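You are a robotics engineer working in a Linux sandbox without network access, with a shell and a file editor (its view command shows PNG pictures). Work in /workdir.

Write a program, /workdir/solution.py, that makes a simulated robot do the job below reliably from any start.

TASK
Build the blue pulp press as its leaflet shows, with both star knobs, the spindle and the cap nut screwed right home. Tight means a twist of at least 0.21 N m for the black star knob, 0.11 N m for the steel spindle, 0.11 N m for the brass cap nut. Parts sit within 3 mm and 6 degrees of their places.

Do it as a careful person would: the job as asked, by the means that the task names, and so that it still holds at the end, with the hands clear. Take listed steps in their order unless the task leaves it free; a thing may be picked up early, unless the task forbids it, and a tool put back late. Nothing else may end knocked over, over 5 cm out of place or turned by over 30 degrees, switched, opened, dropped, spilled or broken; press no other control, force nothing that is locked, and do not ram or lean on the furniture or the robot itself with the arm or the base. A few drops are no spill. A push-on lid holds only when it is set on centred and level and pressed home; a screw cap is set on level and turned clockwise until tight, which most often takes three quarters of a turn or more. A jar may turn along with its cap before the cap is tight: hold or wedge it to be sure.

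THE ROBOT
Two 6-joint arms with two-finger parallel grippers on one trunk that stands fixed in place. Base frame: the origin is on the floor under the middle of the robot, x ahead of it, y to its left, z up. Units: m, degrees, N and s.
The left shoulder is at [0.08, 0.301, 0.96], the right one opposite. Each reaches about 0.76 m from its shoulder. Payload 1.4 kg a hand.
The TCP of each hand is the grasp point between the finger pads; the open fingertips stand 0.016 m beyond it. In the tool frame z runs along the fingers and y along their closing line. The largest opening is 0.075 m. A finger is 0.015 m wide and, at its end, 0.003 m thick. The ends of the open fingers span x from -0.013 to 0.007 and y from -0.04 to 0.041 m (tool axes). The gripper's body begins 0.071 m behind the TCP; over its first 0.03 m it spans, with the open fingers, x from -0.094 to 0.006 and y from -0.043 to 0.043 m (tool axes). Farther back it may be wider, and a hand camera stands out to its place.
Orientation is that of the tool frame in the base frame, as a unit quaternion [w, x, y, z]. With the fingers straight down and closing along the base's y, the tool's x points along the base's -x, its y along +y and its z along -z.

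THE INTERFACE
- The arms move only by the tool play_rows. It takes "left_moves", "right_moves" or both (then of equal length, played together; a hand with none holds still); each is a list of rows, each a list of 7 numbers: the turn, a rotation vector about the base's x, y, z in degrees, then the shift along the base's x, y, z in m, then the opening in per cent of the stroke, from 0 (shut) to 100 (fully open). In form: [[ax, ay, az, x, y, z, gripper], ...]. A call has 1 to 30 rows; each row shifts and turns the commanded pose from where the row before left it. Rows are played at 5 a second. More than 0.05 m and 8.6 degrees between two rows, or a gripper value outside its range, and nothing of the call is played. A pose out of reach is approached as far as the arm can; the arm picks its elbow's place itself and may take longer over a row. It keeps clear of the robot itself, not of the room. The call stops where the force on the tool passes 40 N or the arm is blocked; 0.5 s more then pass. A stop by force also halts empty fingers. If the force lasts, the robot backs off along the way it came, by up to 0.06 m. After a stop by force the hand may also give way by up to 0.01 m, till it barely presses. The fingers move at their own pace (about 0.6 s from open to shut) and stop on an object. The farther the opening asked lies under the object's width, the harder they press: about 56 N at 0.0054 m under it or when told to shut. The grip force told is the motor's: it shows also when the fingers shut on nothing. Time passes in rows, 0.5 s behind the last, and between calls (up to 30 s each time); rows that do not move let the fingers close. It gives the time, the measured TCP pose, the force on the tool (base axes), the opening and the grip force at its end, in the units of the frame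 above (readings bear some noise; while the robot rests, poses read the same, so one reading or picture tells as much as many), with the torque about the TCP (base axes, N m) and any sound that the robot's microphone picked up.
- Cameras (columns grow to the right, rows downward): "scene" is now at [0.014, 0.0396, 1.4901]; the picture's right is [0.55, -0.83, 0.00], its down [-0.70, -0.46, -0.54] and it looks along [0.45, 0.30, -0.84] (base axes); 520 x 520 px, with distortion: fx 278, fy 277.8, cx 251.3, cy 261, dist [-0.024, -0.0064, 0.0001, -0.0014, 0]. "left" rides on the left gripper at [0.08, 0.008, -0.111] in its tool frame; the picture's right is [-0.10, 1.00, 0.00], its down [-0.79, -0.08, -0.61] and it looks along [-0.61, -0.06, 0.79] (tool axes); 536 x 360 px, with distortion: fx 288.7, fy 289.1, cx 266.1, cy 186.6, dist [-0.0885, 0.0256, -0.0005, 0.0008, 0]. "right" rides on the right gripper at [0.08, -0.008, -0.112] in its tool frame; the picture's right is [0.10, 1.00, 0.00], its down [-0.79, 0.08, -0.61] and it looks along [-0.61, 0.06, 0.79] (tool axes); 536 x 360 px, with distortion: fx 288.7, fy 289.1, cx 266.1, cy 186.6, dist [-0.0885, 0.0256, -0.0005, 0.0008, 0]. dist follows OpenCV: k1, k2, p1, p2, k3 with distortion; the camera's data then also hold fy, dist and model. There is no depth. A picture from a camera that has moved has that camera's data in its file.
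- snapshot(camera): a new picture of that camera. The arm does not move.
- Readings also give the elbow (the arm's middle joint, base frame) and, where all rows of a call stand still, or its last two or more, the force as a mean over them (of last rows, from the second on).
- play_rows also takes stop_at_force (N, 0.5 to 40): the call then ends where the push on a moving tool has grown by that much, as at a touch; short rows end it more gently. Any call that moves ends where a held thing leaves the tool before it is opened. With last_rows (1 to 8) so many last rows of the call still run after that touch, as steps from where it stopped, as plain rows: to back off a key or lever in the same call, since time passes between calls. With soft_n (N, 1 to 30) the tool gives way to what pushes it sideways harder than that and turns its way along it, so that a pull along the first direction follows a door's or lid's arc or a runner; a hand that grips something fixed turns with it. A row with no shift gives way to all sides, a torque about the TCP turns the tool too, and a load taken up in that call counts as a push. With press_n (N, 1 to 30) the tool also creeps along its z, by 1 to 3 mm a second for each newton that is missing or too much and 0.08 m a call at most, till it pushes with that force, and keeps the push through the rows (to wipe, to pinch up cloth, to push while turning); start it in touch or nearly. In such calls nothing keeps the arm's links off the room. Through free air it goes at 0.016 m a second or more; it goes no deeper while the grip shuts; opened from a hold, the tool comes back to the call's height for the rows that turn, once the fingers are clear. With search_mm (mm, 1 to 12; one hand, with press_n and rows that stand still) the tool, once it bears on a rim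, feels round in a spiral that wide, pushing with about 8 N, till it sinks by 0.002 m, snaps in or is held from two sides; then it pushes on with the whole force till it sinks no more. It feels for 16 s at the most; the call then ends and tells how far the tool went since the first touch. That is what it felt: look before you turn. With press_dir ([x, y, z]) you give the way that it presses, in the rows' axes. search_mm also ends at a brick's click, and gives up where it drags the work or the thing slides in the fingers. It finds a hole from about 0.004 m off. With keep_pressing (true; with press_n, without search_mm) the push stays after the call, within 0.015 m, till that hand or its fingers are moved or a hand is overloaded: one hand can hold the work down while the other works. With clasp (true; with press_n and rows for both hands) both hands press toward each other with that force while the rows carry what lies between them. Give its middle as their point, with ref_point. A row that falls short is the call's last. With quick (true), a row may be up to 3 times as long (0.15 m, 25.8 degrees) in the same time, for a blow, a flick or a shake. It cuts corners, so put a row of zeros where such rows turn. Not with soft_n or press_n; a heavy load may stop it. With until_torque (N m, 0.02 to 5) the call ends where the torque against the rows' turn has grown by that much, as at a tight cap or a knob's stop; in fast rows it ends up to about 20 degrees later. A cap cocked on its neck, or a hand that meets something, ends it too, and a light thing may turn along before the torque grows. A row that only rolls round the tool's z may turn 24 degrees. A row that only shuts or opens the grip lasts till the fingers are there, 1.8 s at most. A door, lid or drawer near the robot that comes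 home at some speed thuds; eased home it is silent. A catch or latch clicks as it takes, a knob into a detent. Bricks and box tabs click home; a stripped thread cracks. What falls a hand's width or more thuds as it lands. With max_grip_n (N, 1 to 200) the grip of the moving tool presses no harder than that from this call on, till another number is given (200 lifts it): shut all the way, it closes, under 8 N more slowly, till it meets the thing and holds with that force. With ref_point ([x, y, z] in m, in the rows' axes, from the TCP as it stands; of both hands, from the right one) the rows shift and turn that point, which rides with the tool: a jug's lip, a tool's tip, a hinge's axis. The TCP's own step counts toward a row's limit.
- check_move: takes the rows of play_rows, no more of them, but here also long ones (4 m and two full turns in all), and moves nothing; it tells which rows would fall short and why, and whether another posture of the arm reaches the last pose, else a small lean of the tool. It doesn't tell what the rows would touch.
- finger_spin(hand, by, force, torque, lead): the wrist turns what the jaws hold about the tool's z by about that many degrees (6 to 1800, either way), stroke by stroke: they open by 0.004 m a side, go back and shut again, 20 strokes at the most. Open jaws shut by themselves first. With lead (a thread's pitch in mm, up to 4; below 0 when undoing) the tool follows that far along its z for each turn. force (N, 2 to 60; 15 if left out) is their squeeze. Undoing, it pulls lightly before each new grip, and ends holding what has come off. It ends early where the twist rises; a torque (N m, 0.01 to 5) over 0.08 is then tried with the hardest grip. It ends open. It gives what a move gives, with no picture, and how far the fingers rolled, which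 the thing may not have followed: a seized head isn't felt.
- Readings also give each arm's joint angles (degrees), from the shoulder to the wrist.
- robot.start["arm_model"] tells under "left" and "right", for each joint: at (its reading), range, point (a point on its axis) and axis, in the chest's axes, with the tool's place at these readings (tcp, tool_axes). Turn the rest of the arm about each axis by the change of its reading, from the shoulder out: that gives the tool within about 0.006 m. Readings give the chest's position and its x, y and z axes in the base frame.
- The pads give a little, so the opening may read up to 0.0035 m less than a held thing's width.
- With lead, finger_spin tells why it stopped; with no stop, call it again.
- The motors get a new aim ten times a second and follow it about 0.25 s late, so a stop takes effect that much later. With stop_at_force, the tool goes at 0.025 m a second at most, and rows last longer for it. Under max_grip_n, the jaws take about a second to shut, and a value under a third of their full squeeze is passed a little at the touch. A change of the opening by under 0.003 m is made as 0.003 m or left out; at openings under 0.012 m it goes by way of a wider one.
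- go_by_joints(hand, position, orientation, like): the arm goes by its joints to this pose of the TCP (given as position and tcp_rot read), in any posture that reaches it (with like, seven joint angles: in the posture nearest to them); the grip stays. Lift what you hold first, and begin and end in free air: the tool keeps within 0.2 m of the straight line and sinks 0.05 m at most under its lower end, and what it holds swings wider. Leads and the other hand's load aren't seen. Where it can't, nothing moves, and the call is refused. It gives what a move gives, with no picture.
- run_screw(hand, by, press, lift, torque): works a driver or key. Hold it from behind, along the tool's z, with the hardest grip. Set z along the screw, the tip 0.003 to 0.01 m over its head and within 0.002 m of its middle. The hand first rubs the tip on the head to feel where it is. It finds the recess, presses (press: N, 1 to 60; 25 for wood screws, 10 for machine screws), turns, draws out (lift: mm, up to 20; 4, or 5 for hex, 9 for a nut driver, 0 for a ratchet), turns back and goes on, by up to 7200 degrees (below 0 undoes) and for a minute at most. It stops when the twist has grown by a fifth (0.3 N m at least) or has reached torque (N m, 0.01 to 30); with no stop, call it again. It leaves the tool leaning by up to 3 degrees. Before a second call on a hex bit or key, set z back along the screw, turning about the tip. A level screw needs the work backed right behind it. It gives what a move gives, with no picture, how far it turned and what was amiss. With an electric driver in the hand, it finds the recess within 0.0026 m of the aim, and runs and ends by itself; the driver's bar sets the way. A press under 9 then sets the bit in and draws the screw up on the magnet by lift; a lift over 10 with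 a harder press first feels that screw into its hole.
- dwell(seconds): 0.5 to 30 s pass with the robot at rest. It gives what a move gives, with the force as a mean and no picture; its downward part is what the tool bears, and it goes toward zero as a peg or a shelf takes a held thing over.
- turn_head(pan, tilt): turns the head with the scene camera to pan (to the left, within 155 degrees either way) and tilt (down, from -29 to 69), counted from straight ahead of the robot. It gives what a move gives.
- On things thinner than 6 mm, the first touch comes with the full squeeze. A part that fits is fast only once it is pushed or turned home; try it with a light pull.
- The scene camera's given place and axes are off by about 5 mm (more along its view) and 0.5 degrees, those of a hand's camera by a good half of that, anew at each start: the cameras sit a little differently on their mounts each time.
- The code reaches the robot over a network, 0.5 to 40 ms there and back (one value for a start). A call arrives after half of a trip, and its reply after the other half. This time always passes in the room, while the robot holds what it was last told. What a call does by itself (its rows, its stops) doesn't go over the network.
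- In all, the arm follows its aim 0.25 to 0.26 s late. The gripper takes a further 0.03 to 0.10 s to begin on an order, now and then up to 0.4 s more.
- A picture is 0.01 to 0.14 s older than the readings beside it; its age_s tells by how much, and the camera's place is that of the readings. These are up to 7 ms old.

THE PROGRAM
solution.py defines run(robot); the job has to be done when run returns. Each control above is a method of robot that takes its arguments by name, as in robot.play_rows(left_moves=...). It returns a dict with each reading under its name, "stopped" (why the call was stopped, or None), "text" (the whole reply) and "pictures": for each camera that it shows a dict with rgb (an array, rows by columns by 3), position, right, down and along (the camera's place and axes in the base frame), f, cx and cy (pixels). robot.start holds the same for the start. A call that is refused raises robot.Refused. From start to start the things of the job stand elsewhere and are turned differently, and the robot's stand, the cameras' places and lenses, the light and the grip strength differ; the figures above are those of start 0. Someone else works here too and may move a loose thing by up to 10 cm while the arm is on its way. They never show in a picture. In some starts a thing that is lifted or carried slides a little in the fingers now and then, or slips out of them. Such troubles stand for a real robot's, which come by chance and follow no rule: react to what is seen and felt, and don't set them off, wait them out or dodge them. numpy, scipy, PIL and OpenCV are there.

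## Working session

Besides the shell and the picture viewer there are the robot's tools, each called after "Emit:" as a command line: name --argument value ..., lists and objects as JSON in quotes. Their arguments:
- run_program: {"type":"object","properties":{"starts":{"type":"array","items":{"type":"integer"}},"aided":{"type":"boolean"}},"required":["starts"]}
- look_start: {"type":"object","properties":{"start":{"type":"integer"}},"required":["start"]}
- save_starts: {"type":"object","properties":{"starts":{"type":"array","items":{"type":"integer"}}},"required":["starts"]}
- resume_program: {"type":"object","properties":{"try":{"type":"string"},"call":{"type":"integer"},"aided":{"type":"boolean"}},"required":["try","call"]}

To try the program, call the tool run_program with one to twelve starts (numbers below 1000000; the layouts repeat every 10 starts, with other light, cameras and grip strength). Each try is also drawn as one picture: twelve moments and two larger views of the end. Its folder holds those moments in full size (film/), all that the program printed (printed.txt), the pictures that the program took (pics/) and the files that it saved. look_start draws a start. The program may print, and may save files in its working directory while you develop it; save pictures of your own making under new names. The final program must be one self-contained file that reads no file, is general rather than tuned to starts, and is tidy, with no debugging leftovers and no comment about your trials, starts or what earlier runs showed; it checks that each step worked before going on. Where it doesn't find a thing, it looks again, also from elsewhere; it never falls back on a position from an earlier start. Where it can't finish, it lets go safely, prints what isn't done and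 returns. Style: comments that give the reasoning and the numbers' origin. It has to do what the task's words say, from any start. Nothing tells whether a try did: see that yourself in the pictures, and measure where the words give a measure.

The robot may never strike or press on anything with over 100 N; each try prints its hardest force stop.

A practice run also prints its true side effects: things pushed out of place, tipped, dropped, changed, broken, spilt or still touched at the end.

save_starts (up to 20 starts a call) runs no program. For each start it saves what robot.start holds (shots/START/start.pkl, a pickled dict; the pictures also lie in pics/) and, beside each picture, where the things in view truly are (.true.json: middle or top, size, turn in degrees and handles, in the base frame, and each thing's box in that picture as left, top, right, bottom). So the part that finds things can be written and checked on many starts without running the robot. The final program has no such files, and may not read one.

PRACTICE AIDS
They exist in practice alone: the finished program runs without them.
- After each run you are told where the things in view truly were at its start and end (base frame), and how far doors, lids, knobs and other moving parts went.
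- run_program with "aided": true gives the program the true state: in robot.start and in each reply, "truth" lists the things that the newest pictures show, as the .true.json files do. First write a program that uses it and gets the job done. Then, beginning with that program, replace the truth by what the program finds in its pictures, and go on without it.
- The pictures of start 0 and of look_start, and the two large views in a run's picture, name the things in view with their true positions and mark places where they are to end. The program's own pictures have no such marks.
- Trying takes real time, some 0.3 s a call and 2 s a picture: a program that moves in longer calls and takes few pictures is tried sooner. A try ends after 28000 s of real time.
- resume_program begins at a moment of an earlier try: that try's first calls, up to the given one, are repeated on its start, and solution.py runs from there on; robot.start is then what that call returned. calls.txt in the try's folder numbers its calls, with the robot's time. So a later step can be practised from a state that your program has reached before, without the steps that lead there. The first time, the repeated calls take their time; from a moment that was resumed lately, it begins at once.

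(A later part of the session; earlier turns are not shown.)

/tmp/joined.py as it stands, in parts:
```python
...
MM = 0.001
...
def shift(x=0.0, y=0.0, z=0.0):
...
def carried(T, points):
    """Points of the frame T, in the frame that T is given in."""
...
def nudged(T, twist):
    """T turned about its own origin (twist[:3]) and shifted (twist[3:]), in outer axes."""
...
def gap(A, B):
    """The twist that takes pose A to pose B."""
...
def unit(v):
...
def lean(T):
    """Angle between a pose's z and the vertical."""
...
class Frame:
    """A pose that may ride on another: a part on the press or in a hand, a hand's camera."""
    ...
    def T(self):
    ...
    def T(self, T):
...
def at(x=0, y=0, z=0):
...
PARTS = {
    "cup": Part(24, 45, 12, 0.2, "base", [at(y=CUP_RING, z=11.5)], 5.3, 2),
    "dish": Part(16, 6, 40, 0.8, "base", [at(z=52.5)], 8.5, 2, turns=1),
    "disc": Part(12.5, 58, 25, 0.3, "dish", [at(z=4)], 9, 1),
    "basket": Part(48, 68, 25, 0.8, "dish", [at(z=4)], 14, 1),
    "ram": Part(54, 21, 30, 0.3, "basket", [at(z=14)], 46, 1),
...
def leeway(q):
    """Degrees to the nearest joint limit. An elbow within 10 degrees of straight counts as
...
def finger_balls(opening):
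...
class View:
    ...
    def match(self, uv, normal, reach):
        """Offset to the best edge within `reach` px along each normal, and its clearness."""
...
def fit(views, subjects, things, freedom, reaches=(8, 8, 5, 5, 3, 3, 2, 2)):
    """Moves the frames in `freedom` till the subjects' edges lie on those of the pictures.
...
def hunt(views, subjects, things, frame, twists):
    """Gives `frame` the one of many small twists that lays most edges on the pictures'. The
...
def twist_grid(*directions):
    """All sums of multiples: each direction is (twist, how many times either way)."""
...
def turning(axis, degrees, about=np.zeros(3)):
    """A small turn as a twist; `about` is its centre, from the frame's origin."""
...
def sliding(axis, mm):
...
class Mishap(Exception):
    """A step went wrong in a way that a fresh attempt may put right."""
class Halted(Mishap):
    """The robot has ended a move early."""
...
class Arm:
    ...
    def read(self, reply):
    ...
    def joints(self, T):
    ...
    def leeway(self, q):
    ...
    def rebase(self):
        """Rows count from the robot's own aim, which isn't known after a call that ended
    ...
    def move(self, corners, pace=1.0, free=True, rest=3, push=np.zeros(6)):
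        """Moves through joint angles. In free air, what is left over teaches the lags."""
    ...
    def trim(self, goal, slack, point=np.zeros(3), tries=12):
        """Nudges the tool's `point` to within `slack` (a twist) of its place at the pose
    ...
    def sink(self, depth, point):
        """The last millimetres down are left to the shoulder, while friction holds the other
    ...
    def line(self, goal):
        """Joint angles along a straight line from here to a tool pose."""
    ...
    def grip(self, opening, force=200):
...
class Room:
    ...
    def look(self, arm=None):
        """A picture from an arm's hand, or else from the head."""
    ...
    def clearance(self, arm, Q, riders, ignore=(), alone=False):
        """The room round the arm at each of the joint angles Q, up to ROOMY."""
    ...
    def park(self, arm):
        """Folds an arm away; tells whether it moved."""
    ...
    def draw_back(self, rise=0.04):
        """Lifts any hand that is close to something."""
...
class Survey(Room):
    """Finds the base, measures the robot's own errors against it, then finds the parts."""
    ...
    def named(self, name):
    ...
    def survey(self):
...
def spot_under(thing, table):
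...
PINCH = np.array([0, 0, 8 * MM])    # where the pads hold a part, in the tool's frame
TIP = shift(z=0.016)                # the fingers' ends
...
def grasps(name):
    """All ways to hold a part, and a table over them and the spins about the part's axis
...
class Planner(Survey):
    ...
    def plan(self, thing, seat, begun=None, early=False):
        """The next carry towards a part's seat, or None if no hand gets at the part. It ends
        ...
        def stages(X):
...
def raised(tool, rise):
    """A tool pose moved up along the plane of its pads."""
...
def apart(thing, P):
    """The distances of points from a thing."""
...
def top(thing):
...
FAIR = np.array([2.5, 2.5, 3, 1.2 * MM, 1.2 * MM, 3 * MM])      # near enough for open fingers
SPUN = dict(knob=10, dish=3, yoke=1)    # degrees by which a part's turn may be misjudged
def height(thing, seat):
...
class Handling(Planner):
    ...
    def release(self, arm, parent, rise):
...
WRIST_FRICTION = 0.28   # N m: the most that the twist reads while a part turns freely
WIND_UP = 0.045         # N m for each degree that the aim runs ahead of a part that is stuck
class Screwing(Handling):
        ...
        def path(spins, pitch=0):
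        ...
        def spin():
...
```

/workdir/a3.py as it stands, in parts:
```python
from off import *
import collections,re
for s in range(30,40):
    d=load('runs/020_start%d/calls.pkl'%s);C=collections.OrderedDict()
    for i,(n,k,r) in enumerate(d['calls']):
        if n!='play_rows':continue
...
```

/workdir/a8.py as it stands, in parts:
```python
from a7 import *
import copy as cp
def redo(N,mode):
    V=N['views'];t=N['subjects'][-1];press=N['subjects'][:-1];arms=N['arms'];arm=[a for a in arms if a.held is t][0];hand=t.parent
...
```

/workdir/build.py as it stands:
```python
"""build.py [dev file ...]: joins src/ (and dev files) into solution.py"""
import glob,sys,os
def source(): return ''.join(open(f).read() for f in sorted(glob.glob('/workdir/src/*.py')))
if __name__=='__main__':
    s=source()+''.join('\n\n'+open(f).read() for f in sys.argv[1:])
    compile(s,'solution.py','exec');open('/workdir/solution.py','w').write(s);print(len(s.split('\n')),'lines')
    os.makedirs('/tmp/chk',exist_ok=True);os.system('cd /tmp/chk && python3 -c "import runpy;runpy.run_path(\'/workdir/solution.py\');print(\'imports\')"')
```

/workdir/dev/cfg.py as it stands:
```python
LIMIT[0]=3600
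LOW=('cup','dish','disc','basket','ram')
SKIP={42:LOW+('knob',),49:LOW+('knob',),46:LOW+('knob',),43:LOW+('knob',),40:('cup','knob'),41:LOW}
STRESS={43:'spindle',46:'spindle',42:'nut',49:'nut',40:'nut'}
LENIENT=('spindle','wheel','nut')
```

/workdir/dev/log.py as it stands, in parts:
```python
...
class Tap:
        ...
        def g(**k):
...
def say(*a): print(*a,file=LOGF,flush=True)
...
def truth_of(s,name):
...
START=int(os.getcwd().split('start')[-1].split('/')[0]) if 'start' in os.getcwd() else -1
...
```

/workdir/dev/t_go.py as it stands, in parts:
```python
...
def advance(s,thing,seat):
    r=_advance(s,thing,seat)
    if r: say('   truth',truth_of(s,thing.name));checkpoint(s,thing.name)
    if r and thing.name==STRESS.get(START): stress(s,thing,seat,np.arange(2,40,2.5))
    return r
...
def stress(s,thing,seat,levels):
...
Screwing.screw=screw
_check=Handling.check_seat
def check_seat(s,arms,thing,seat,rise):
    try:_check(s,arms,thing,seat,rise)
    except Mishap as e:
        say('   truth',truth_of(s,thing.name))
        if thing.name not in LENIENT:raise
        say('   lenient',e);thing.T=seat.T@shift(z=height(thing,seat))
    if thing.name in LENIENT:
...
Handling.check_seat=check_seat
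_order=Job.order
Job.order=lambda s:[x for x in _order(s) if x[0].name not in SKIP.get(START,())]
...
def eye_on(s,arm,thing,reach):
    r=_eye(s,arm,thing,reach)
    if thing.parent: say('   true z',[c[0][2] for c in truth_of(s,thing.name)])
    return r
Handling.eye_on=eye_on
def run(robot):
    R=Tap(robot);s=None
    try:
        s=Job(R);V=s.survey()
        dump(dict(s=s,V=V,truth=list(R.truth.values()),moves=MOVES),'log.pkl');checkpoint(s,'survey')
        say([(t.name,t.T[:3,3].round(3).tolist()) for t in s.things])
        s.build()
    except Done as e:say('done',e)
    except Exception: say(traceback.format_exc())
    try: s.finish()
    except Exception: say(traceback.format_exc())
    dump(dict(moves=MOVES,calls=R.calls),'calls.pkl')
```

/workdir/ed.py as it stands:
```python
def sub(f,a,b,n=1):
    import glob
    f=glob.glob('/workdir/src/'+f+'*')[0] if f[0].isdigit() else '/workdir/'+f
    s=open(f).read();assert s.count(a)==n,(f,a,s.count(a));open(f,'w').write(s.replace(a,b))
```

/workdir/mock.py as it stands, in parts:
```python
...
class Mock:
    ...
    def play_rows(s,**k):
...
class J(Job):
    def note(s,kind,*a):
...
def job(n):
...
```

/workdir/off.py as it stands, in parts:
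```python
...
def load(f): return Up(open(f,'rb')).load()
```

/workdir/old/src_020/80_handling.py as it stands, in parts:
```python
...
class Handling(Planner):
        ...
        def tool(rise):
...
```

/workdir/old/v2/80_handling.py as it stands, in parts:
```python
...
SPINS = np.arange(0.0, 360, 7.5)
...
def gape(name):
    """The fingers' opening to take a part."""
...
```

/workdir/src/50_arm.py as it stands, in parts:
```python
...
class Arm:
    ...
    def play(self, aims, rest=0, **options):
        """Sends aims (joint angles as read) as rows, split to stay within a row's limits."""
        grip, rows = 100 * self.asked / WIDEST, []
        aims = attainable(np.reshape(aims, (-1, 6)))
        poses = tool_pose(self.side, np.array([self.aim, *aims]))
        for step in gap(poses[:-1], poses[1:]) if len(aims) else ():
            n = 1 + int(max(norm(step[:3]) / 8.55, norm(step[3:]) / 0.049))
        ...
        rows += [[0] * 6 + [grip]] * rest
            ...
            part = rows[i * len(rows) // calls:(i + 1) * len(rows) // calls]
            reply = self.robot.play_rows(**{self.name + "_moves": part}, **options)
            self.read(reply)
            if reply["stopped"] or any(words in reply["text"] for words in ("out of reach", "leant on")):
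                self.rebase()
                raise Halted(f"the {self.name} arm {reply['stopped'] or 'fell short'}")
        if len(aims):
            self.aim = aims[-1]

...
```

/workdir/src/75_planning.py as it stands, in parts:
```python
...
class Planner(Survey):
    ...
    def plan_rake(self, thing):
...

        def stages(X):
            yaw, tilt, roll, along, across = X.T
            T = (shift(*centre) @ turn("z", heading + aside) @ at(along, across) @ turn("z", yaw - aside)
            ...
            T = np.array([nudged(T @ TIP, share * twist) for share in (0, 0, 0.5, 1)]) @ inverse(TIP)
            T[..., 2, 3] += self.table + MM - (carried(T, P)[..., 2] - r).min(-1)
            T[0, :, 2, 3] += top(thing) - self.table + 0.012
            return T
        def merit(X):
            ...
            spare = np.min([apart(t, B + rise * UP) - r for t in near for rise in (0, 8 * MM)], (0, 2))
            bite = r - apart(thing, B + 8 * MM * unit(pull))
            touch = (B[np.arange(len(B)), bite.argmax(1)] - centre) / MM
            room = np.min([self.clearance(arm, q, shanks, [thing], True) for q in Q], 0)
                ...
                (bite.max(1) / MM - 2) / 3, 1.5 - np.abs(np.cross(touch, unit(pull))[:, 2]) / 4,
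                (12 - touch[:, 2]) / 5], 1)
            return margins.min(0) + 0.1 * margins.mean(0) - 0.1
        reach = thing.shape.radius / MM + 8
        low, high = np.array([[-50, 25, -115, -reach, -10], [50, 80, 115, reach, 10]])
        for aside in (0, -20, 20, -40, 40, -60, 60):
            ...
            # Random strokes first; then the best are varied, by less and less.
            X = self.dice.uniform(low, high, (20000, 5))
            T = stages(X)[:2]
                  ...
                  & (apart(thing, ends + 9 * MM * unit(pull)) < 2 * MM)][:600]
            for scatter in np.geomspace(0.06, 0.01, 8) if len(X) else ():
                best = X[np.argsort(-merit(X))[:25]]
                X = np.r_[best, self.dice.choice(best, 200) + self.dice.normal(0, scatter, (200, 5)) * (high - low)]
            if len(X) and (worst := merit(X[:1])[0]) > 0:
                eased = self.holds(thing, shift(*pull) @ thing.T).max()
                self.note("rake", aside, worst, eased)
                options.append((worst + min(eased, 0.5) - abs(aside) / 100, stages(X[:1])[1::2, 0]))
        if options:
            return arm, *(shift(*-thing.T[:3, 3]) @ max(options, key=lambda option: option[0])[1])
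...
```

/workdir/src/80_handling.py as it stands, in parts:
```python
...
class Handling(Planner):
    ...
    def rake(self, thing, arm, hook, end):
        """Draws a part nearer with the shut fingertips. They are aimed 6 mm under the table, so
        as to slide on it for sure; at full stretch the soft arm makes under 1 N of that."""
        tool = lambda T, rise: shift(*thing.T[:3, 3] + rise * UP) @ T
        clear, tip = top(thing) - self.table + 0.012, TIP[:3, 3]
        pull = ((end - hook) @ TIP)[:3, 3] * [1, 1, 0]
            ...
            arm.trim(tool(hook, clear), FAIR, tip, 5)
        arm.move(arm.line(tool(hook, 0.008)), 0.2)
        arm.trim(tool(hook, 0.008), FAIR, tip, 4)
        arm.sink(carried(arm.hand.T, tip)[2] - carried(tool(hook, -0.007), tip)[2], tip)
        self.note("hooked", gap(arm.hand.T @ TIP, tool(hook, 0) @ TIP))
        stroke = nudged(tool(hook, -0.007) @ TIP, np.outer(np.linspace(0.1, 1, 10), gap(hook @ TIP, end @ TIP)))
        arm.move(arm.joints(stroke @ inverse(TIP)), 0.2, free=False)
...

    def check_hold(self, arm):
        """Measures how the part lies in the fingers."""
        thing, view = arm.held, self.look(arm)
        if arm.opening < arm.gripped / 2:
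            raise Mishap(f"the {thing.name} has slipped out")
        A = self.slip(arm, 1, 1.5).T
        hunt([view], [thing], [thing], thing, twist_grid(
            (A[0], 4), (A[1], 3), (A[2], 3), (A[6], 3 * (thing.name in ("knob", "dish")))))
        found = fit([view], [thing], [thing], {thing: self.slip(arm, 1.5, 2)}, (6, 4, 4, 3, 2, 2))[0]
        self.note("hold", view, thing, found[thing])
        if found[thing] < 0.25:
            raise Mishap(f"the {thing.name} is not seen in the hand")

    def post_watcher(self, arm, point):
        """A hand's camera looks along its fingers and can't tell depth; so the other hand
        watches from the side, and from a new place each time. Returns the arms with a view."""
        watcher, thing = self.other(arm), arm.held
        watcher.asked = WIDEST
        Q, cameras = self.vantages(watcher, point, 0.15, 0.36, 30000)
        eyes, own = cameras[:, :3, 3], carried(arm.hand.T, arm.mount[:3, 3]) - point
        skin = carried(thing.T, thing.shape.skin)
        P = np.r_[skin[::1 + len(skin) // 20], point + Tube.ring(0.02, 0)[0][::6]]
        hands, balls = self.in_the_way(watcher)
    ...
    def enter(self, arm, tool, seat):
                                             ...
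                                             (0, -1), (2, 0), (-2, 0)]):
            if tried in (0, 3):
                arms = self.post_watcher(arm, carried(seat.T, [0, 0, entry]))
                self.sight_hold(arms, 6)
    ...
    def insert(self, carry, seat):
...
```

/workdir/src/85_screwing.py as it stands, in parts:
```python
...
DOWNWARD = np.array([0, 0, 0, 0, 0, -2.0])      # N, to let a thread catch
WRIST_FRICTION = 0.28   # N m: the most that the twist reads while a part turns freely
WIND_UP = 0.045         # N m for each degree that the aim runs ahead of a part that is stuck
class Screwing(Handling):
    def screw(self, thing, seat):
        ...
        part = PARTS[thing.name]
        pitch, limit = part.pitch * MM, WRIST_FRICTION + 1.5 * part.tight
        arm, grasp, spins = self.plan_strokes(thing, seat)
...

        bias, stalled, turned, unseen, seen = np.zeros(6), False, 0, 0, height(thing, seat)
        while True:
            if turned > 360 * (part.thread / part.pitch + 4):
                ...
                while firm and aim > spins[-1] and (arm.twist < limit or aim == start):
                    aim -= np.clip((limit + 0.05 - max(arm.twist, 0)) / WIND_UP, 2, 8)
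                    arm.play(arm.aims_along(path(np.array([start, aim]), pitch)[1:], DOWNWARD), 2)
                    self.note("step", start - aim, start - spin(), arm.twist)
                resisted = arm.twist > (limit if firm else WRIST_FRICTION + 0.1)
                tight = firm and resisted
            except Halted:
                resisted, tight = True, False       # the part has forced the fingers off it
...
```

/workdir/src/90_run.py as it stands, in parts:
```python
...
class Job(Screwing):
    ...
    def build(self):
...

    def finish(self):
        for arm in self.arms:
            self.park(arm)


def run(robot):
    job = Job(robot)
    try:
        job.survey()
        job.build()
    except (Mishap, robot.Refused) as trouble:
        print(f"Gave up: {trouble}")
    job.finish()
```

View /workdir/pics/a.png

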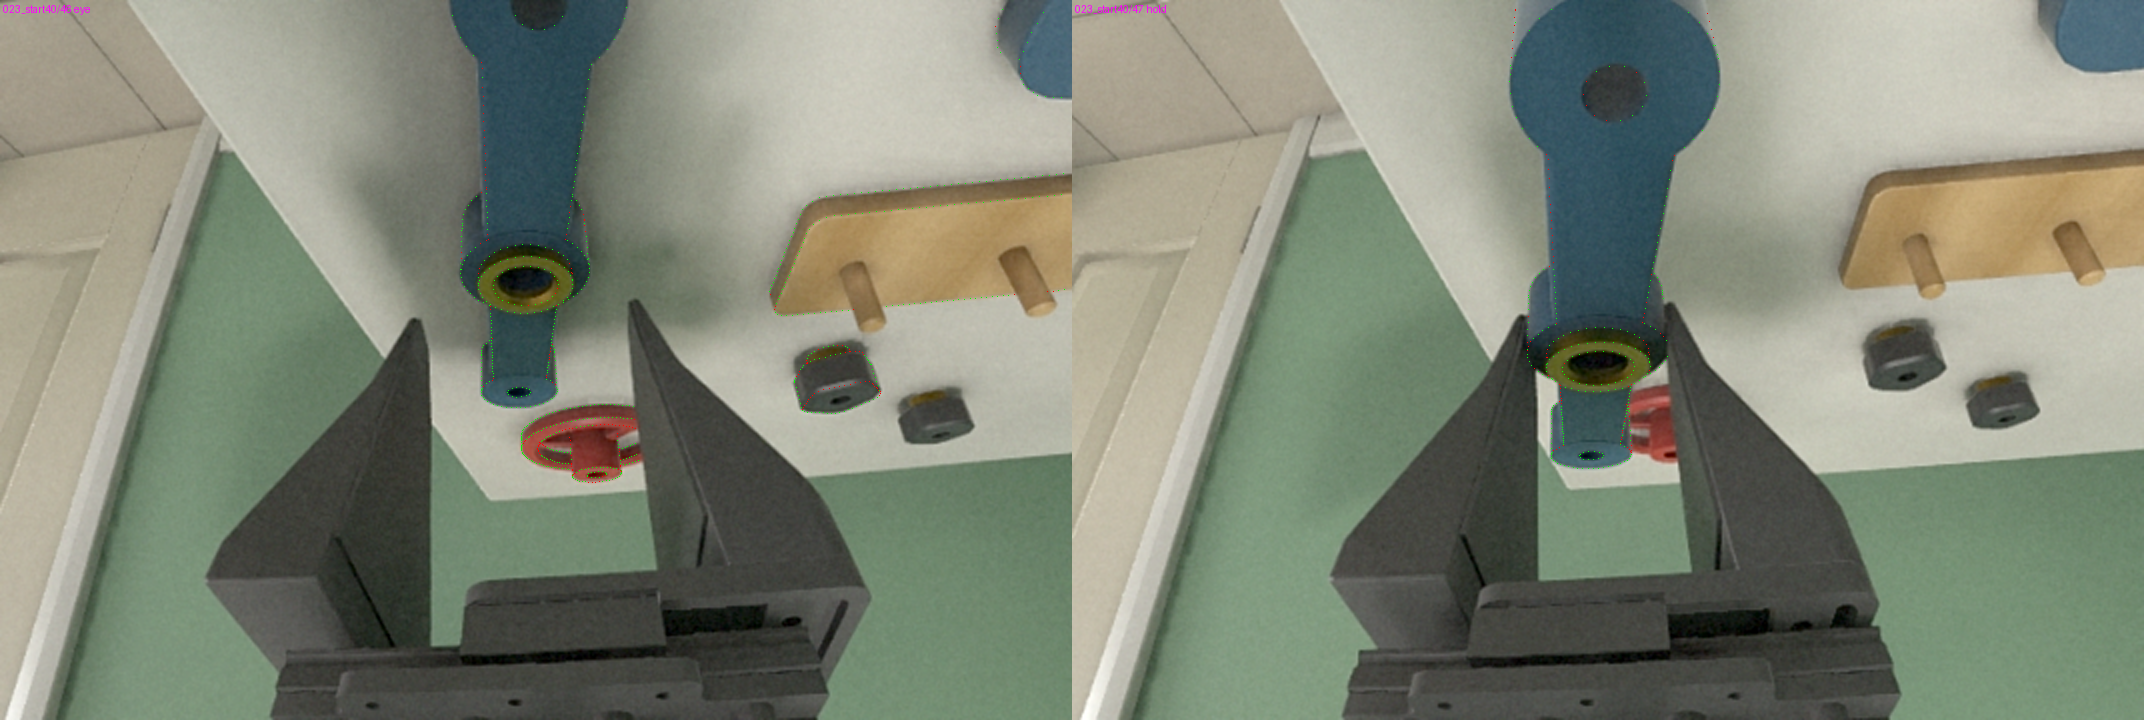

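```bash
cd /workdir && cat > h1.py <<'E'
from off import *
import re
def slip(hand,thing,mm,degrees,spun):
    x,y,z=hand.T[:3,:3].T;pinch=carried(hand.T,PINCH)-thing.T[:3,3]
    return np.array([sliding(x,mm),sliding(z,mm),turning(y,degrees,pinch),sliding(y,1 if thing.name=='knob' else .4),turning(x,.3,pinch),turning(z,.3,pinch),turning(thing.T[:3,2],spun)]).T
for d in sorted(glob.glob('runs/02[03]_start*')):
    L=open(d+'/dev.txt').read().split('\n');hold=None
    for l in L:
        m=re.match(r'\[\d+\] (hold|sight) #(\d+)',l)
        if not m:continue
        n=int(m[2])
        if m[1]=='hold':hold=n;continue
        if hold is None:continue
        H=load(d+'/my/%03d.pkl'%hold);N=load(d+'/my/%03d.pkl'%n);hold=None;h=H['subjects'][-1];t=N['subjects'][-1];v=N['views'][0]
        if h.name!=t.name:continue
        hand=t.parent;res=[];sp=SPUN.get(t.name,0);P=shift(z=PARTS[t.name].pinch*MM)
        f0=fit(H['views'],[h],[h],{h:slip(h.parent,h,1.5,2,sp)},(2,2))[0][h]
        for scale in (1,2.5):
            t.local=h.local;A=slip(hand,t,1,1.5,sp).T
            if scale>1 and sp: hunt([v],[t],[t],t,twist_grid((A[6]/2,30 if t.name=='yoke' else 7),(A[0]*2,2)))
            hunt([v],[t],[t],t,twist_grid((A[0]*(1 if scale==1 else 1.3),4 if scale==1 else 8),(A[1]*(1 if scale==1 else 1.5),3 if scale==1 else 6),(A[2]*(1 if scale==1 else 1.5),3 if scale==1 else 7)))
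            f=fit([v],[t],[t],{t:slip(hand,t,1.5,2,sp)},(6,4,4,3,2,2))[0][t];res.append((f,gap(h.local@P,t.local@P)*[1,1,1,1e3,1e3,1e3]))
        if max(np.abs(r[1][[0,1,2,3,5]]).max() for r in res)>2.5 and t.name!='knob' or res[0][0]<f0-.12 or np.abs(res[1][1][3:]).max()>2.5:print(d[5:],n,t.name,'%.2f'%f0,*['%.2f %s'%(f,g.round(1)) for f,g in res],flush=True)
        else: print('.',end='')
E
python3 h1.py
```

```text
...........020_start30 226 knob 0.73 0.54 [ 0.5 -5.3  0.8 -0.7 -0.3  2.2] 0.58 [-0.2 -6.  -0.4 -0.4 -0.3  1.9]
020_start30 262 spindle 0.32 0.48 [ 0.   2.4 -0.   0.1  0.2  0.2] 0.58 [ 0.  -1.  -0.  -5.1  0.   5.6]
.......020_start31 72 pillar 0.96 0.89 [-0.1  0.4  0.1 -0.3 -0.   0.3] 0.83 [-0.  -0.   0.  -0.6 -0.1  2.9]
020_start31 86 pillar 0.89 0.77 [-0.   0.4  0.  -0.2  0.   0.4] 0.80 [ 0.   1.6 -0.  -1.4  0.1  2.1]
020_start31 92 pillar 0.88 0.79 [-0.1  0.6  0.1 -0.2 -0.   0.3] 0.83 [-0.1  3.4  0.1 -1.7 -0.1  2.3]
........020_start32 33 basket 0.82 0.68 [ 0.1 -2.4 -0.1  4.2 -0.1  0.7] 0.63 [ 0.1 -1.4 -0.1  4.  -0.1  2. ]
...020_start32 63 yoke 0.39 0.40 [ 0.6 -2.1  0.8 -0.3  0.1  0.2] 0.74 [ 3.4 -1.5  3.9  0.1  0.2 -0.3]
.......020_start33 43 pillar 0.77 0.77 [-0.   0.4  0.  -0.3  0.1  0.4] 0.82 [-0.1 10.2  0.1 -5.8  0.1  3.8]
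.....020_start34 14 dish 0.68 0.66 [ 0.3  0.3  0.7  0.3 -0.  -0.2] 0.72 [ 2.8  0.3  6.2  0.3 -0.  -0.1]
020_start34 28 dish 0.72 0.73 [ 1.4  0.2  2.9  0.2 -0.  -0.1] 0.73 [ 1.4  0.2  2.9  0.2 -0.  -0.2]
.020_start34 46 basket 0.65 0.49 [-0.3  1.5  0.2 -0.6 -0.2  1.1] 0.51 [-0.1 -0.   0.1 -6.5 -0.   8.3]
.020_start34 59 pillar 0.79 0.87 [-0.   0.5  0.  -0.6  0.2  2.6] 0.89 [-0.   1.1  0.  -1.   0.2  3. ]
....020_start35 18 dish 0.73 0.53 [-0.2  0.1 -0.2  0.3  0.1 -0.4] 0.59 [-1.8  0.1 -3.5  0.3  0.1 -0.4]
...........020_start36 41 pillar 0.82 0.87 [ 0.  -2.7 -0.   1.7  0.1 -2.4] 0.87 [-0.  -0.1  0.   0.1 -0.  -0.2]
.020_start36 59 pillar 0.71 0.90 [ 0.1 -2.5 -0.1  2.3  0.1 -3.5] 0.86 [ 0.2 -3.5 -0.1  3.3  0.2 -4.9]
020_start36 73 pillar 0.92 0.91 [ 0.   1.5 -0.  -1.   0.1  1.6] 0.91 [-0.  -4.1  0.   1.5  0.  -2.3]
...020_start36 229 spindle 0.31 0.39 [ 0.1 -2.2 -0.1  1.7 -0.4 -4.6] 0.37 [-0.1 -2.4  0.1 -0.2  1.  -1.5]
.....020_start37 45 pillar 0.91 0.80 [-0.   0.7  0.  -0.3 -0.1  0.3] 0.81 [-0.1  4.1  0.1 -1.8 -0.1  1.5]
.....020_start38 27 dish 0.73 0.71 [-0.2  0.1 -0.6  0.2  0.  -0.1] 0.83 [ 2.1  0.2  4.4  0.2  0.  -0.1]
.020_start38 42 basket 0.79 0.72 [ 0.  -1.4 -0.   4.1  0.1  2.3] 0.72 [ 0.  -1.4 -0.   4.1  0.1  2.3]
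.......020_start39 13 dish 0.85 0.89 [-0.  -0.1 -1.1  0.1 -0.  -0. ] 0.94 [-0.1 -0.1  3.1  0.1 -0.  -0.1]
.....020_start39 59 pillar 0.83 0.79 [-0.   1.5  0.  -1.  -0.   1.3] 0.74 [-0.1  5.9  0.1 -1.8 -0.   3.7]
.........023_start40 48 yoke 0.77 0.40 [-0.1  0.3 -0.5  0.1 -0.   0.5] 0.71 [ 3.5  0.   6.8  0.1 -0.1  0.5]
023_start40 71 yoke 0.80 0.46 [ 0.8 -1.1  1.4  0.8 -0.2  0.5] 0.74 [ 2.8 -0.3  5.6  1.8 -0.1 -1. ]
.023_start41 11 pillar 0.91 0.74 [-0.   3.1  0.  -1.3 -0.   0.3] 0.76 [-0.   2.3  0.  -0.8 -0.  -0.5]
.........023_start43 43 spindle 0.35 0.52 [ 0.   3.3 -0.  -1.9 -0.1  1.1] 0.55 [ 0.   5.  -0.1  0.5 -0.3 -2. ]
.023_start43 70 nut 0.70 0.73 [-0.   0.2  0.  -0.6  0.1  1. ] 0.57 [-0.  -0.1  0.  -1.9  0.1  3.5]
..023_start46 19 yoke 0.75 0.48 [0.9 4.4 1.9 1.  0.2 1.3] 0.74 [ 2.2 -0.3  3.7  1.3 -0.1 -0.8]
......023_start49 51 spindle 0.34 0.54 [-0.  -2.8  0.1 -2.1  0.   1.1] 0.56 [-0.  -3.3  0.1 -1.9  0.1  0.8]
```

```bash
cd /workdir && cat > /tmp/p.py <<'E'
import sys;sys.path.insert(0,'/workdir')
from ed import sub
s=open('/workdir/src/80_handling.py').read()
a=s.index('    def check_hold(');b=s.index('    def post_watcher(')
s=s[:a]+'''    def check_hold(self, arm):
        """Measures how the part lies in the fingers; it may have slid or turned there. The
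        farther a fit strays from what was known, the more edges it has to gain."""
        thing, view = arm.held, self.look(arm)
        if arm.opening < arm.gripped / 2:
            raise Mishap(f"the {thing.name} has slipped out")
        A, known, fits = self.slip(arm, 1, 1.5).T, thing.local, []
        for reach, handicap in ((0, 0), (3, 0.03), (9, 0.12)):
            thing.local = known
            if reach and thing.name in SPUN:
                hunt([view], [thing], [thing], thing, twist_grid(
                    (A[6] / 2, {"yoke": 30}.get(thing.name, 7)), (2 * A[0], 2)))
            if reach:
                hunt([view], [thing], [thing], thing, twist_grid(*[(a, reach) for a in A[:3]]))
            found = fit([view], [thing], [thing], {thing: self.slip(arm, 1.5, 2)}, (6, 4, 4, 3, 2, 2))[0]
            fits.append((found[thing] - handicap, thing.local))
        found, thing.local = max(fits, key=lambda option: option[0])
        self.note("hold", view, thing, [f for f, _ in fits], gap(known, thing.local))
        if found < 0.23:
            raise Mishap(f"the {thing.name} is not seen in the hand")

'''+s[b:]
open('/workdir/src/80_handling.py','w').write(s)
sub('80','''            if tried in (0, 3):
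                arms''','''            if tried % 2 == 0:
                self.check_hold(arm)
            if tried in (0, 3):
                arms''')
E
python3 /tmp/p.py; cat > rk6.py <<'E'
from mock import *
s=job(2);thing=s.named('spindle')[0];arm=s.arms[1];found,good=grasps('spindle')
print('axis',thing.T[:3,2],spot_under(thing,0))
tools=thing.T@np.array([g.tool(SPINS) for g in found]);ok=(good>0)&(lean(tools)>105)&(arm.leeway(arm.joints(tools))>2)&(abs(tools[...,2,1])<.85)
rows=[]
for i,j in zip(*np.nonzero(ok)):
    T=tools[i,j];g=found[i];B=finger_balls(g.gape(.018))
    P=np.array([T,raised(T,.015),raised(T,.03),raised(T,.05),T@shift(z=-.02),T@shift(z=-.04),shift(z=.03)@T,shift(z=.05)@T]);Q=arm.joints(P)
    rows.append((s.clearance(arm,Q,B,[thing],True)*1e3,arm.leeway(Q),i,SPINS[j],round(180-lean(T)),round(T[2,1],2),g.width))
for r in sorted(rows,key=lambda r:-min(r[0][0],2*r[1][0]))[:14]:print(r[0].round(),r[1].round(),*r[2:])
E
python3 rk6.py
```

```text
axis [-0.64 -0.77  0.  ] [ 0.74 -0.08  0.  ]
[  5.  -6. -13. -16.  -7.  -9.  10.  20.] [12. 21. 27. 33. 26. 36. 15. 15.] 76 232.5 58 -0.79 0.009800000000000001
[  4.  -8.  -6. -12.  -7. -11.   9.  18.] [24. 31. 36. 41. 35. 44. 26. 27.] 77 232.5 60 -0.79 0.009800000000000001
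[ -2.  -8.  -5.  -9.  -9. -15.   5.  10.] [32. 38. 43. 48. 42. 50. 34. 35.] 78 232.5 62 -0.79 0.009800000000000001
[-3. -1.  1. -6. -3. -6.  8. 21.] [18. 24. 29. 34. 30. 39. 19. 19.] 77 225.0 55 -0.71 0.009800000000000001
[-7.  8.  4.  4.  0. -7.  1. 13.] [ 9. 18. 24. 30. 25. 36. 12. 12.] 26 225.0 57 -0.71 0.029
[ -8.   1. -11.  -9. -13. -20.  -8.  -8.] [35. 41. 46. 51. 42. 47. 38. 39.] 29 232.5 70 -0.79 0.029
[ -8.   4. -10.  -6.  -8. -14.  -6.  -5.] [31. 37. 43. 49. 42. 47. 34. 35.] 28 232.5 67 -0.79 0.029
[ -8.   6.  -9.  -6.   0. -14.  -1.   1.] [25. 32. 38. 44. 37. 46. 28. 29.] 27 232.5 65 -0.79 0.029
[ -8.   6.  -7. -12.   1. -12.   7.  11.] [17. 25. 31. 37. 30. 41. 20. 21.] 26 232.5 62 -0.79 0.029
[ -9.  -1.  -2.  -2.  -5. -10.  -2.  11.] [28. 33. 37. 42. 38. 47. 29. 30.] 78 225.0 57 -0.71 0.009800000000000001
[-9.  7. 13. 11.  2.  7. 12. 25.] [ 6. 14. 19. 23. 22. 33.  7.  6.] 77 217.5 49 -0.61 0.009800000000000001
[-11. -10.  -7.  -9. -12. -12.   3.   6.] [38. 44. 49. 54. 46. 51. 40. 41.] 79 232.5 65 -0.79 0.009800000000000001
[-12. -13. -14.   4. -19. -11. -11.   5.] [ 6.  8. 10. 11. 21. 31.  6.  5.] 81 187.5 55 -0.13 0.009800000000000001
[-12. -15. -15.   5. -21. -13. -11.   6.] [20. 23. 25. 27. 31. 40. 21. 20.] 81 195.0 56 -0.26 0.009800000000000001
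```

```bash
cd /workdir && cat > sl.py <<'E'
from off import *
tot=0
for f in sorted(glob.glob('runs/0[12]*/calls.pkl')):
    try:C=load(f)['calls']
    except Exception as e: continue
    for i,(n,k,r) in enumerate(C):
        tx=r.get('text','')
        if 'left the tool' in (r.get('stopped') or '') or 'thud' in tx:
            s='left' if 'left_moves' in k else 'right'
            print(f[5:17],i,(r.get('stopped') or '')[:70],'z',r[s+'_position'][2],'w',r[s+'_grip_width'],'before',C[i-1][2].get(s+'_grip_width'),[l[:60] for l in tx.split('\n') if 'thud' in l])
E
python3 sl.py; grep -c "\] grip" runs/0[12]*/dev.txt | awk -F: '{s+=$2} END{print s}'
```

```text
020_start30/ 240 stopped in row 1 (left hand): the held thing left the tool; the comman z 0.7796 w 0.0211 before 0.063 []
020_start30/ 1442 stopped in row 27 (left hand): the held thing left the tool; the comma z 0.922 w 0.0256 before 0.0326 []
020_start30/ 1490 stopped in row 25 (left hand): the held thing left the tool; the comma z 0.926 w 0.0061 before 0.0326 []
020_start30/ 1589 stopped in row 23 (left hand): the held thing left the tool; the comma z 0.921 w 0.0 before 0.032 []
020_start30/ 1648 stopped in row 25 (left hand): the held thing left the tool; the comma z 0.9225 w 0.0 before 0.0323 []
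020_start30/ 1658 stopped in row 22 (left hand): the held thing left the tool; the comma z 0.9238 w 0.0 before 0.0323 []
020_start32/ 1159  z 0.9175 w 0.0305 before 0.0307 ['heard: thud, thud, thud, thud']
020_start32/ 1163 stopped in row 13 (right hand): the held thing left the tool; the comm z 0.9329 w 0.0 before 0.0302 []
020_start34/ 787 stopped in row 12 (left hand): the held thing left the tool; the comma z 0.9383 w 0.0 before 0.0314 []
020_start35/ 491 stopped in row 7 (right hand): the held thing left the tool; the comma z 0.887 w 0.0169 before None ['heard: thud']
020_start38/ 684 stopped in row 12 (right hand): the held thing left the tool; the comm z 0.9367 w 0.0007 before 0.0314 []
023_start40/ 807 stopped in row 5 (left hand): the held thing left the tool; the comman z 0.8698 w 0.0 before None []
023_start49/ 576 stopped in row 6 (left hand): the held thing left the tool; the comman z 0.9829 w 0.0 before 0.005 []
173
```

```bash
cd /workdir && for a in "020_start35 491" "023_start40 807"; do set -- $a; echo == $1; grep -n "left the tool" runs/$1/dev.txt | head -2 | cut -c1-60; n=$(grep -n "left the tool" runs/$1/dev.txt | head -1 | cut -d: -f1); sed -n "$((n-3)),$((n+14))p" runs/$1/dev.txt | cut -c1-130; done; python3 - <<'E'
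import sys;sys.path.insert(0,'/workdir')
from off import *
for f,i0,nm in (('020_start35',491,None),('023_start40',807,None)):
    C=load('runs/%s/calls.pkl'%f)['calls'];seen={}
    for i,(n,k,r) in enumerate(C[:i0+25]):
        for t in r.get('truth') or []:
            key=(t['name'],tuple(t['centre']),t.get('tilt'))
            if key not in seen and i>i0-15:print(f,i,key)
            seen[key]=1
    for i in range(i0-4,i0+2):
        n,k,r=C[i];s='left' if '40' in f else 'right';print(i,n,len(k.get(s+'_moves',[])),r.get(s+'_position'),r.get(s+'_grip_width'),r.get('t'))
E
```

```text
== 020_start35
213:   ! play_rows stopped in row 7 (right hand): the held t
214:[492] mishap the right arm stopped in row 7 (right hand)
   trim [[-0.2,-0.5,-3.0 -0.5,-0.7,-2.8 -0.8,-0.3,-2.1 1.3,0.3,1.6 1.1,0.2,1.1]] rot [-0.5 -0.3  0.5]
[489] grip [ 0.5  0.3 -0.5 -1.  -0.2 -0.6] 0.0319
[491] hold #69 0.77 inhand [-1.5 -0.1  7.9] 45.90
   ! play_rows stopped in row 7 (right hand): the held thing left the tool; the commanded pose is now the measured one ['heard: th
[492] mishap the right arm stopped in row 7 (right hand): the held thing left the tool; the commanded pose is now the measured one
[493] hold #70 0.0507 inhand [-3.4 -0.2  9.9] 41.40
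[493] mishap the knob is not seen in the hand
[494] hold #71 0.0723 inhand [-5.8 -0.2 12.1] 36.80
[494] mishap the knob is not seen in the hand
[495] hold #72 0.0271 inhand [-10.   -0.6   9.9] 32.40
[495] mishap the knob is not seen in the hand
[496] hold #73 0.0855 inhand [-5.4 -0.5 10.4] 28.10
[496] mishap the knob is not seen in the hand
[497] hold #74 0.0228 inhand [-9.2 -0.3  7.4] 25.40
[497] mishap the knob is not seen in the hand
[498] hold #75 0.0763 inhand [-7.3 -0.6  9.6] 21.10
[498] mishap the knob is not seen in the hand
[499] hold #76 0.11 inhand [-6.6 -0.   6.9] 16.60
== 023_start40
345:   ! play_rows stopped in row 5 (left hand): the held th
346:[809] mishap the left arm stopped in row 5 (left hand): 
   trim [[-2.3,-1.1,-3.1 -1.9,-1.0,-2.0 -1.9,-0.7,-2.1 -2.1,-0.7,-2.6 0.8,-0.2,0.2]] rot [-0.   0.  -0.1]
[805] grip [ 0.  -0.1  0.1 -0.   0.3  1.4] 0.0155
[807] hold #132 0.50 inhand [-2.1 -1.8 27.5] -96.00
   ! play_rows stopped in row 5 (left hand): the held thing left the tool; the commanded pose is now the measured one [] None [([0
[809] mishap the left arm stopped in row 5 (left hand): the held thing left the tool; the commanded pose is now the measured one
[814] glints 7.30 7.00 7.70 7.90 6.70 1.60 3.30 4.20 1.90 4.10 2.20
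[819] spindle #133 11.20
[822] spindle #134 -1.17
[825] spindle #135 -0.52
[827] spindle #136 -0.96
[829] spindle #137 -0.66
[829] again #138 True
[829] staging 0.17 0.32 0.57
[829] plan spindle 0.51 0 180 202.50 195.00 False
[831] lying #139 9.10 [ 0.   0.   6.  -6.8 -0.2  0. ]
[831] eye #140 0.48
[833] lying #141 9.55 [ 0.  -0.  -0.5 -0.  -2.   0. ]
[833] eye #142 0.47
020_start35 488 ('black star knob', (0.457, -0.259, 0.751), 0)
020_start35 489 ('black star knob', (0.459, -0.258, 0.803), 0)
020_start35 491 ('black star knob', (0.441, -0.372, 0.751), 5)
020_start35 492 ('black star knob', (0.441, -0.372, 0.751), 2)
020_start35 493 ('black star knob', (0.441, -0.371, 0.75), 0)
487 play_rows 1 [0.4529, -0.2566, 0.7587] 0.0502 847.9
488 play_rows 1 [0.4529, -0.2566, 0.7587] 0.0319 849.8
489 play_rows 10 [0.4554, -0.2561, 0.8116] 0.0319 852.3
490 snapshot 0 None None None
491 play_rows 7 [0.4712, -0.2872, 0.887] 0.0169 855.2
492 snapshot 0 None None None
023_start40 804 ('steel spindle', (0.614, 0.359, 0.754), 90)
023_start40 805 ('steel spindle', (0.615, 0.359, 0.806), 90)
023_start40 807 ('steel spindle', (0.622, 0.37, 0.755), 90)
023_start40 815 ('steel spindle', (0.619, 0.37, 0.754), 90)
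803 play_rows 1 [0.6036, 0.3614, 0.7781] 0.034 1496.8
804 play_rows 1 [0.6039, 0.3612, 0.7784] 0.0155 1498.3
805 play_rows 10 [0.605, 0.3611, 0.8312] 0.0155 1500.9
806 snapshot 0 None None None
807 play_rows 6 [0.6133, 0.3614, 0.8698] 0.0 1503.2
808 go_by_joints 0 [0.6134, 0.3617, 0.8701] 0.0 1503.9
```

```bash
cd /workdir && cat runs/023*/dev.txt | awk '/stroke False/ && $8>0.0045 {print $6}' | sort -n | awk '{a[NR]=$1} END{print NR,a[1],a[int(NR/2)],a[int(NR*.95)],a[NR]}'; cat > /tmp/p.py <<'E'
import sys;sys.path.insert(0,'/workdir')
from ed import sub
sub('75','''        def stages(X):
            yaw, tilt, roll, along, across = X.T''','''        def stages(X, more=0):
            """Poses over the start, and at the start, middle and end. The fingers are aimed
            `up` mm over the table, which stops them if that is less than 0."""
            yaw, tilt, roll, along, across, up = X.T''')
sub('75','''            T[..., 2, 3] += self.table + MM - (carried(T, P)[..., 2] - r).min(-1)
''','''            lowest = (carried(T, P)[..., 2] - r).min(-1)
            T[..., 2, 3] += self.table + np.maximum(up + more, 0) * MM - lowest
''')
sub('75','''            bite = r - apart(thing, B + 8 * MM * unit(pull))
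''','''            B = carried(stages(X, 3)[1], P)     # the hand may be this much too high
            bite = r - apart(thing, B + 8 * MM * unit(pull))
''')
sub('75','(12 - touch[:, 2]) / 5]','(15 - touch[:, 2]) / 5]')
sub('75','np.array([[-50, 25, -115, -reach, -10], [50, 80, 115, reach, 10]])','np.array([[-50, 25, -115, -reach, -10, -3], [50, 80, 115, reach, 10, 9]])')
sub('75','(20000, 5))','(20000, 6))')
sub('75','''                X = np.r_[best, self.dice.choice(best, 200) + self.dice.normal(0, scatter, (200, 5)) * (high - low)]
''','''                varied = self.dice.normal(self.dice.choice(best, 200), scatter * (high - low))
                X = np.r_[best, varied.clip(low, high)]
''')
sub('75','''                options.append((worst + min(eased, 0.5) - abs(aside) / 100, stages(X[:1])[1::2, 0]))
''','''                stroke = at(z=2 * min(X[0, 5], 0)) @ stages(X[:1])[1::2, 0]
                options.append((worst + min(eased, 0.5) - abs(aside) / 100, stroke))
''')
sub('75','np.geomspace(0.06, 0.01, 8)','np.geomspace(0.07, 0.01, 12)')
sub('80','''        """Draws a part nearer with the shut fingertips. They are aimed 6 mm under the table, so
        as to slide on it for sure; at full stretch the soft arm makes under 1 N of that."""''','''        """Draws a part nearer with the shut fingertips. They may be aimed up to 6 mm under the
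        table, so as to slide on it for sure; at full stretch the soft arm makes 1 N of that."""''')
sub('80','''        clear, tip = top(thing) - self.table + 0.012, TIP[:3, 3]''','''        clear, tip = top(thing) - self.table + 0.016, TIP[:3, 3]''')
sub('80','''        arm.move(arm.line(tool(hook, 0.008)), 0.2)
        arm.trim(tool(hook, 0.008), FAIR, tip, 4)
        arm.sink(carried(arm.hand.T, tip)[2] - carried(tool(hook, -0.007), tip)[2], tip)
''','''        arm.move(arm.line(tool(hook, 0.014)), 0.2)
        arm.trim(tool(hook, 0.014), FAIR, tip, 4)
        arm.sink(carried(arm.hand.T, tip)[2] - carried(tool(hook, 0), tip)[2], tip)
''')
sub('80','nudged(tool(hook, -0.007) @ TIP,','nudged(tool(hook, 0) @ TIP,')
# screwing
sub('85','''WRIST_FRICTION = 0.28   # N m: the most that the twist reads while a part turns freely''','''WRIST_FRICTION = 0.2    # N m: the most that the twist reads while a part turns freely''')
sub('85','WRIST_FRICTION + 1.5 * part.tight','WRIST_FRICTION + 2 * part.tight')
sub('85','''        bias, stalled, turned, unseen, seen = np.zeros(6), False, 0, 0, height(thing, seat)
''','''        bias, turned, unseen, seen = np.zeros(6), 0, 0, height(thing, seat)
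        stalled = resisted = False
''')
sub('85','/ WIND_UP, 2, 8)','/ WIND_UP, 2, 4 if resisted else 8)')
sub('85','''                resisted = arm.twist > (limit if firm else WRIST_FRICTION + 0.1)
                tight = firm and resisted
''','''                # Tight is what a fresh grip turns no farther than the pads give.
                resisted = arm.twist > (limit if firm else WRIST_FRICTION)
                tight = firm and resisted and start - spin() < 20
''')
sub('50','''            reply = self.robot.play_rows(**{self.name + "_moves": part}, **options)
''','''            try:
                reply = self.robot.play_rows(**{self.name + "_moves": part}, **options)
            except self.robot.Refused as refusal:
                self.rebase()
                raise Halted(f"the {self.name} arm refused a move: {refusal}")
''')
sub('50','''{reply['stopped'] or 'fell short'}''','''{reply['stopped'] or 'was hindered'}''')
s=open('/workdir/src/90_run.py').read()
a=s.index('    def finish(')
s=s[:a]+'''    def finish(self):
        """Leaves the hands empty and clear, and says what isn't done."""
        for arm in self.arms:
            for _ in range(3):
                try:
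                    self.let_go(arm)
                    self.draw_back()
                    self.park(arm)
                    break
                except Mishap as mishap:
                    print(f"While clearing away: {mishap}")
        wanted = collections.Counter({name: len(part.seats) for name, part in PARTS.items()})
        undone = list((wanted - collections.Counter(self.placed)).elements())
        print("Not done: " + ", ".join(undone) if undone else "The press is built.")

    def let_go(self, arm):
        """Lowers what a hand still holds till something bears it, and opens the fingers."""
        while arm.held:
            before = arm.hand.T[2, 3]
            with contextlib.suppress(Halted):
                arm.move(arm.line(shift(z=-0.015) @ arm.hand.T), 0.2, free=False)
            if before - arm.hand.T[2, 3] < 0.008:
                self.release(arm, None, 0.05)
        if arm.asked == 0:
            arm.grip(arm.opening + 0.012)


def run(robot):
    job = Job(robot)
    try:
        job.survey()
        job.build()
    except Mishap as mishap:
        print(f"Gave up: {mishap}")
    finally:
        job.finish()
'''
open('/workdir/src/90_run.py','w').write(s)
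sub('10','import copy\n','import collections\nimport contextlib\nimport copy\n')
s=open('/workdir/dev/t_go.py').read()
a=s.index('_check=Handling.check_seat');b=s.index('_order=Job.order')
s=s[:a]+'''_check=Handling.check_seat
def check_seat(s,arms,thing,seat,rise):
    try:_check(s,arms,thing,seat,rise)
    except Mishap as e:
        say('   truth',truth_of(s,thing.name));raise
Handling.check_seat=check_seat
'''+s[b:]
s=s.replace("    if r and thing.name==STRESS.get(START): stress(s,thing,seat,np.arange(2,40,2.5))","    if r and thing.name==STRESS.get(START): STRESS.pop(START);stress(s,thing,seat,np.arange(2,40,2.5))")
s=s.replace("if thing.parent: say('   true z',[c[0][2] for c in truth_of(s,thing.name)])","if thing.parent or thing.name=='spindle': say('   true',truth_of(s,thing.name))")
s=s.replace("def run(robot):","""_again=Survey.find_again
def find_again(s,thing):
    try:_again(s,thing)
    finally:say('   truth',truth_of(s,thing.name),'believed',carried(thing.T,thing.shape.centre).round(3).tolist())
Survey.find_again=find_again
def run(robot):""")
open('/workdir/dev/t_go.py','w').write(s)
open('/workdir/dev/cfg.py','w').write('''LIMIT[0]=7000
LOW=('cup','dish','disc','basket','ram')
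SKIP={}
STRESS={51:'nut',54:'nut',55:'knob'}
''')
E
python3 /tmp/p.py; python3 rk5.py; python3 build.py; python3 lint.py; (K=mishap,staging,rake python3 mock.py 2 > /tmp/m1.txt 2>&1 &  K=mishap,staging,rake python3 mock.py 9 > /tmp/m2.txt 2>&1; wait); cat /tmp/m1.txt /tmp/m2.txt
```

```text
82 0.0300 0.0800 0.11 0.13
rak -60 0.1 0.0 | 
 wheel holds 0.0 cpu 7.4
   tip [  7. -22.  11.] pull [-15.  26.   0.] tilt 63 q [ 13.  95.  29.  -5. 103. -88.] [ 12.  88.  43.  -9. 104. -93.]
rak -60 0.39 0.0 | rak 60 0.04 0.0 | 
 spindle holds 0.0 cpu 9.2
   tip [  9. -25.   9.] pull [-15.  26.   0.] tilt 56 q [ 9. 89. 37.  1. 77. 98.] [ 11.  84.  46.  -0.  75. 103.]
rak -60 0.42 0.0 | rak 60 0.21 0.0 | 
 knob holds 0.0 cpu 6.2
   tip [  7. -24.   5.] pull [-15.  26.   0.] tilt 63 q [  1.  92.  38. -11.  79.  83.] [  2.  86.  48. -13.  78.  89.]
rak -40 0.39 0.0 | rak 40 0.38 0.02 | rak -60 0.74 0.0 | rak 60 0.76 0.0 | 
 nut holds 0.0 cpu 5.7
   tip [ 9. 22.  6.] pull [-15. -26.  -1.] tilt 66 q [ 17.  94.  31.  -9. 104. -58.] [ 15.  88.  43. -12. 105. -64.]

 cup holds 0.0 cpu 5.5
rak -60 0.26 0.0 | rak 60 0.07 0.0 | 
 disc holds 0.0 cpu 4.6
   tip [ 16. -34.  10.] pull [-15.  26.   0.] tilt 62 q [  6.  92.  28.  -1.  78. -49.] [  7.  86.  39.  -3.  77. -44.]
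rak 60 0.27 0.0 | 
 dish holds 0.0 cpu 6.0
   tip [10. 27. 11.] pull [-15. -26.  -1.] tilt 66 q [ 12.  86.  49. -20.  86. -73.] [ 10.  81.  56. -18.  87. -79.]
rak -60 0.37 0.0 | rak 60 0.33 0.0 | 
 yoke holds 0.0 cpu 6.1
   tip [ 10. -27.   8.] pull [-15.  26.   0.] tilt 57 q [ 1. 94. 28.  2. 81. 91.] [ 2. 87. 41. -1. 79. 96.]
rak 0 0.02 0.92 | rak -20 0.18 0.92 | rak 20 0.08 0.92 | rak -40 0.24 0.8 | rak 40 0.14 0.81 | rak -60 0.37 0.0 | rak 60 0.11 0.03 | 
 wheel holds 0.0 cpu 5.8
   tip [-21.  -6.   5.] pull [-45.   0.  -0.] tilt 45 q [  9.  87.  30.  23. 108.  88.] [  9.  78.  41.  30. 107.  88.]
imports
2547 lines
undefined set()
unused []
layout 2
rak -60 0.33 0.0 | rak 60 0.19 0.0 | RAKE spindle [ 9. 91. 30.  8. 76. 99.] [-11. -54.  -6.] [-22.  20.   0.] | AGAIN spindle | rak -40 0.14 0.0 | rak 40 0.14 0.06 | rak -60 0.45 0.05 | rak 60 0.03 0.05 | RAKE spindle [ 9. 90. 34.  2. 68. 82.] [-10. -51.  -7.] [-23.  19.   1.] | AGAIN spindle | sta -1 0.19 0.77 | sta 0.44 0.39 0.44 |   t 1760 calls 746 pics 174 cpu 95
layout 9
rak -60 0.16 0.0 | RAKE wheel [ 13.  94.  28.  -0. 101. -92.] [  5. -22.  11.] [-13.  27.   0.] | AGAIN wheel | rak 0 0.01 0.92 | rak -20 0.01 0.89 | rak 20 0.02 0.75 | rak -60 0.05 0.37 | rak 60 0.08 0.0 | RAKE wheel [-1. 86. 30. 22. 90. 74.] [-19.   3.   5.] [-45.   2.  -1.] | AGAIN wheel | sta -1 0.0 0.0 | sta 0.0 0.46 0.78 |   t 1737 calls 732 pics 176 cpu 87
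```

```bash
cd /workdir && cat > /tmp/p.py <<'E'
import sys;sys.path.insert(0,'/workdir')
from ed import sub
sub('90','''        self.carry = self.plan(thing, seat, early=True)
''','''        place, host = seat.local, PARTS[thing.name].host
        while host != "base":       # its hosts are not in their places yet
            place, host = PARTS[host].seats[0] @ place, PARTS[host].host
        self.carry = self.plan(thing, Frame(place, self.base), early=True)
''')
E
python3 /tmp/p.py; K=mishap,staging,plan N=wheel python3 mock.py 9; python3 build.py dev/log.py dev/t_go.py dev/cfg.py
```

```text
layout 9
RAKE wheel [ 13.  94.  28.  -0. 101. -92.] [  5. -22.  11.] [-13.  27.   0.] | AGAIN wheel | RAKE wheel [-1. 86. 30. 22. 90. 74.] [-19.   3.   5.] [-45.   2.  -1.] | AGAIN wheel | sta -1 0.5 1.0 | pla wheel 0.69 0 50 22.5 307.5 False | pla wheel 1.0 0 25 37.5 30.0 True |   t 151 calls 72 pics 17 cpu 26
imports
2714 lines
```

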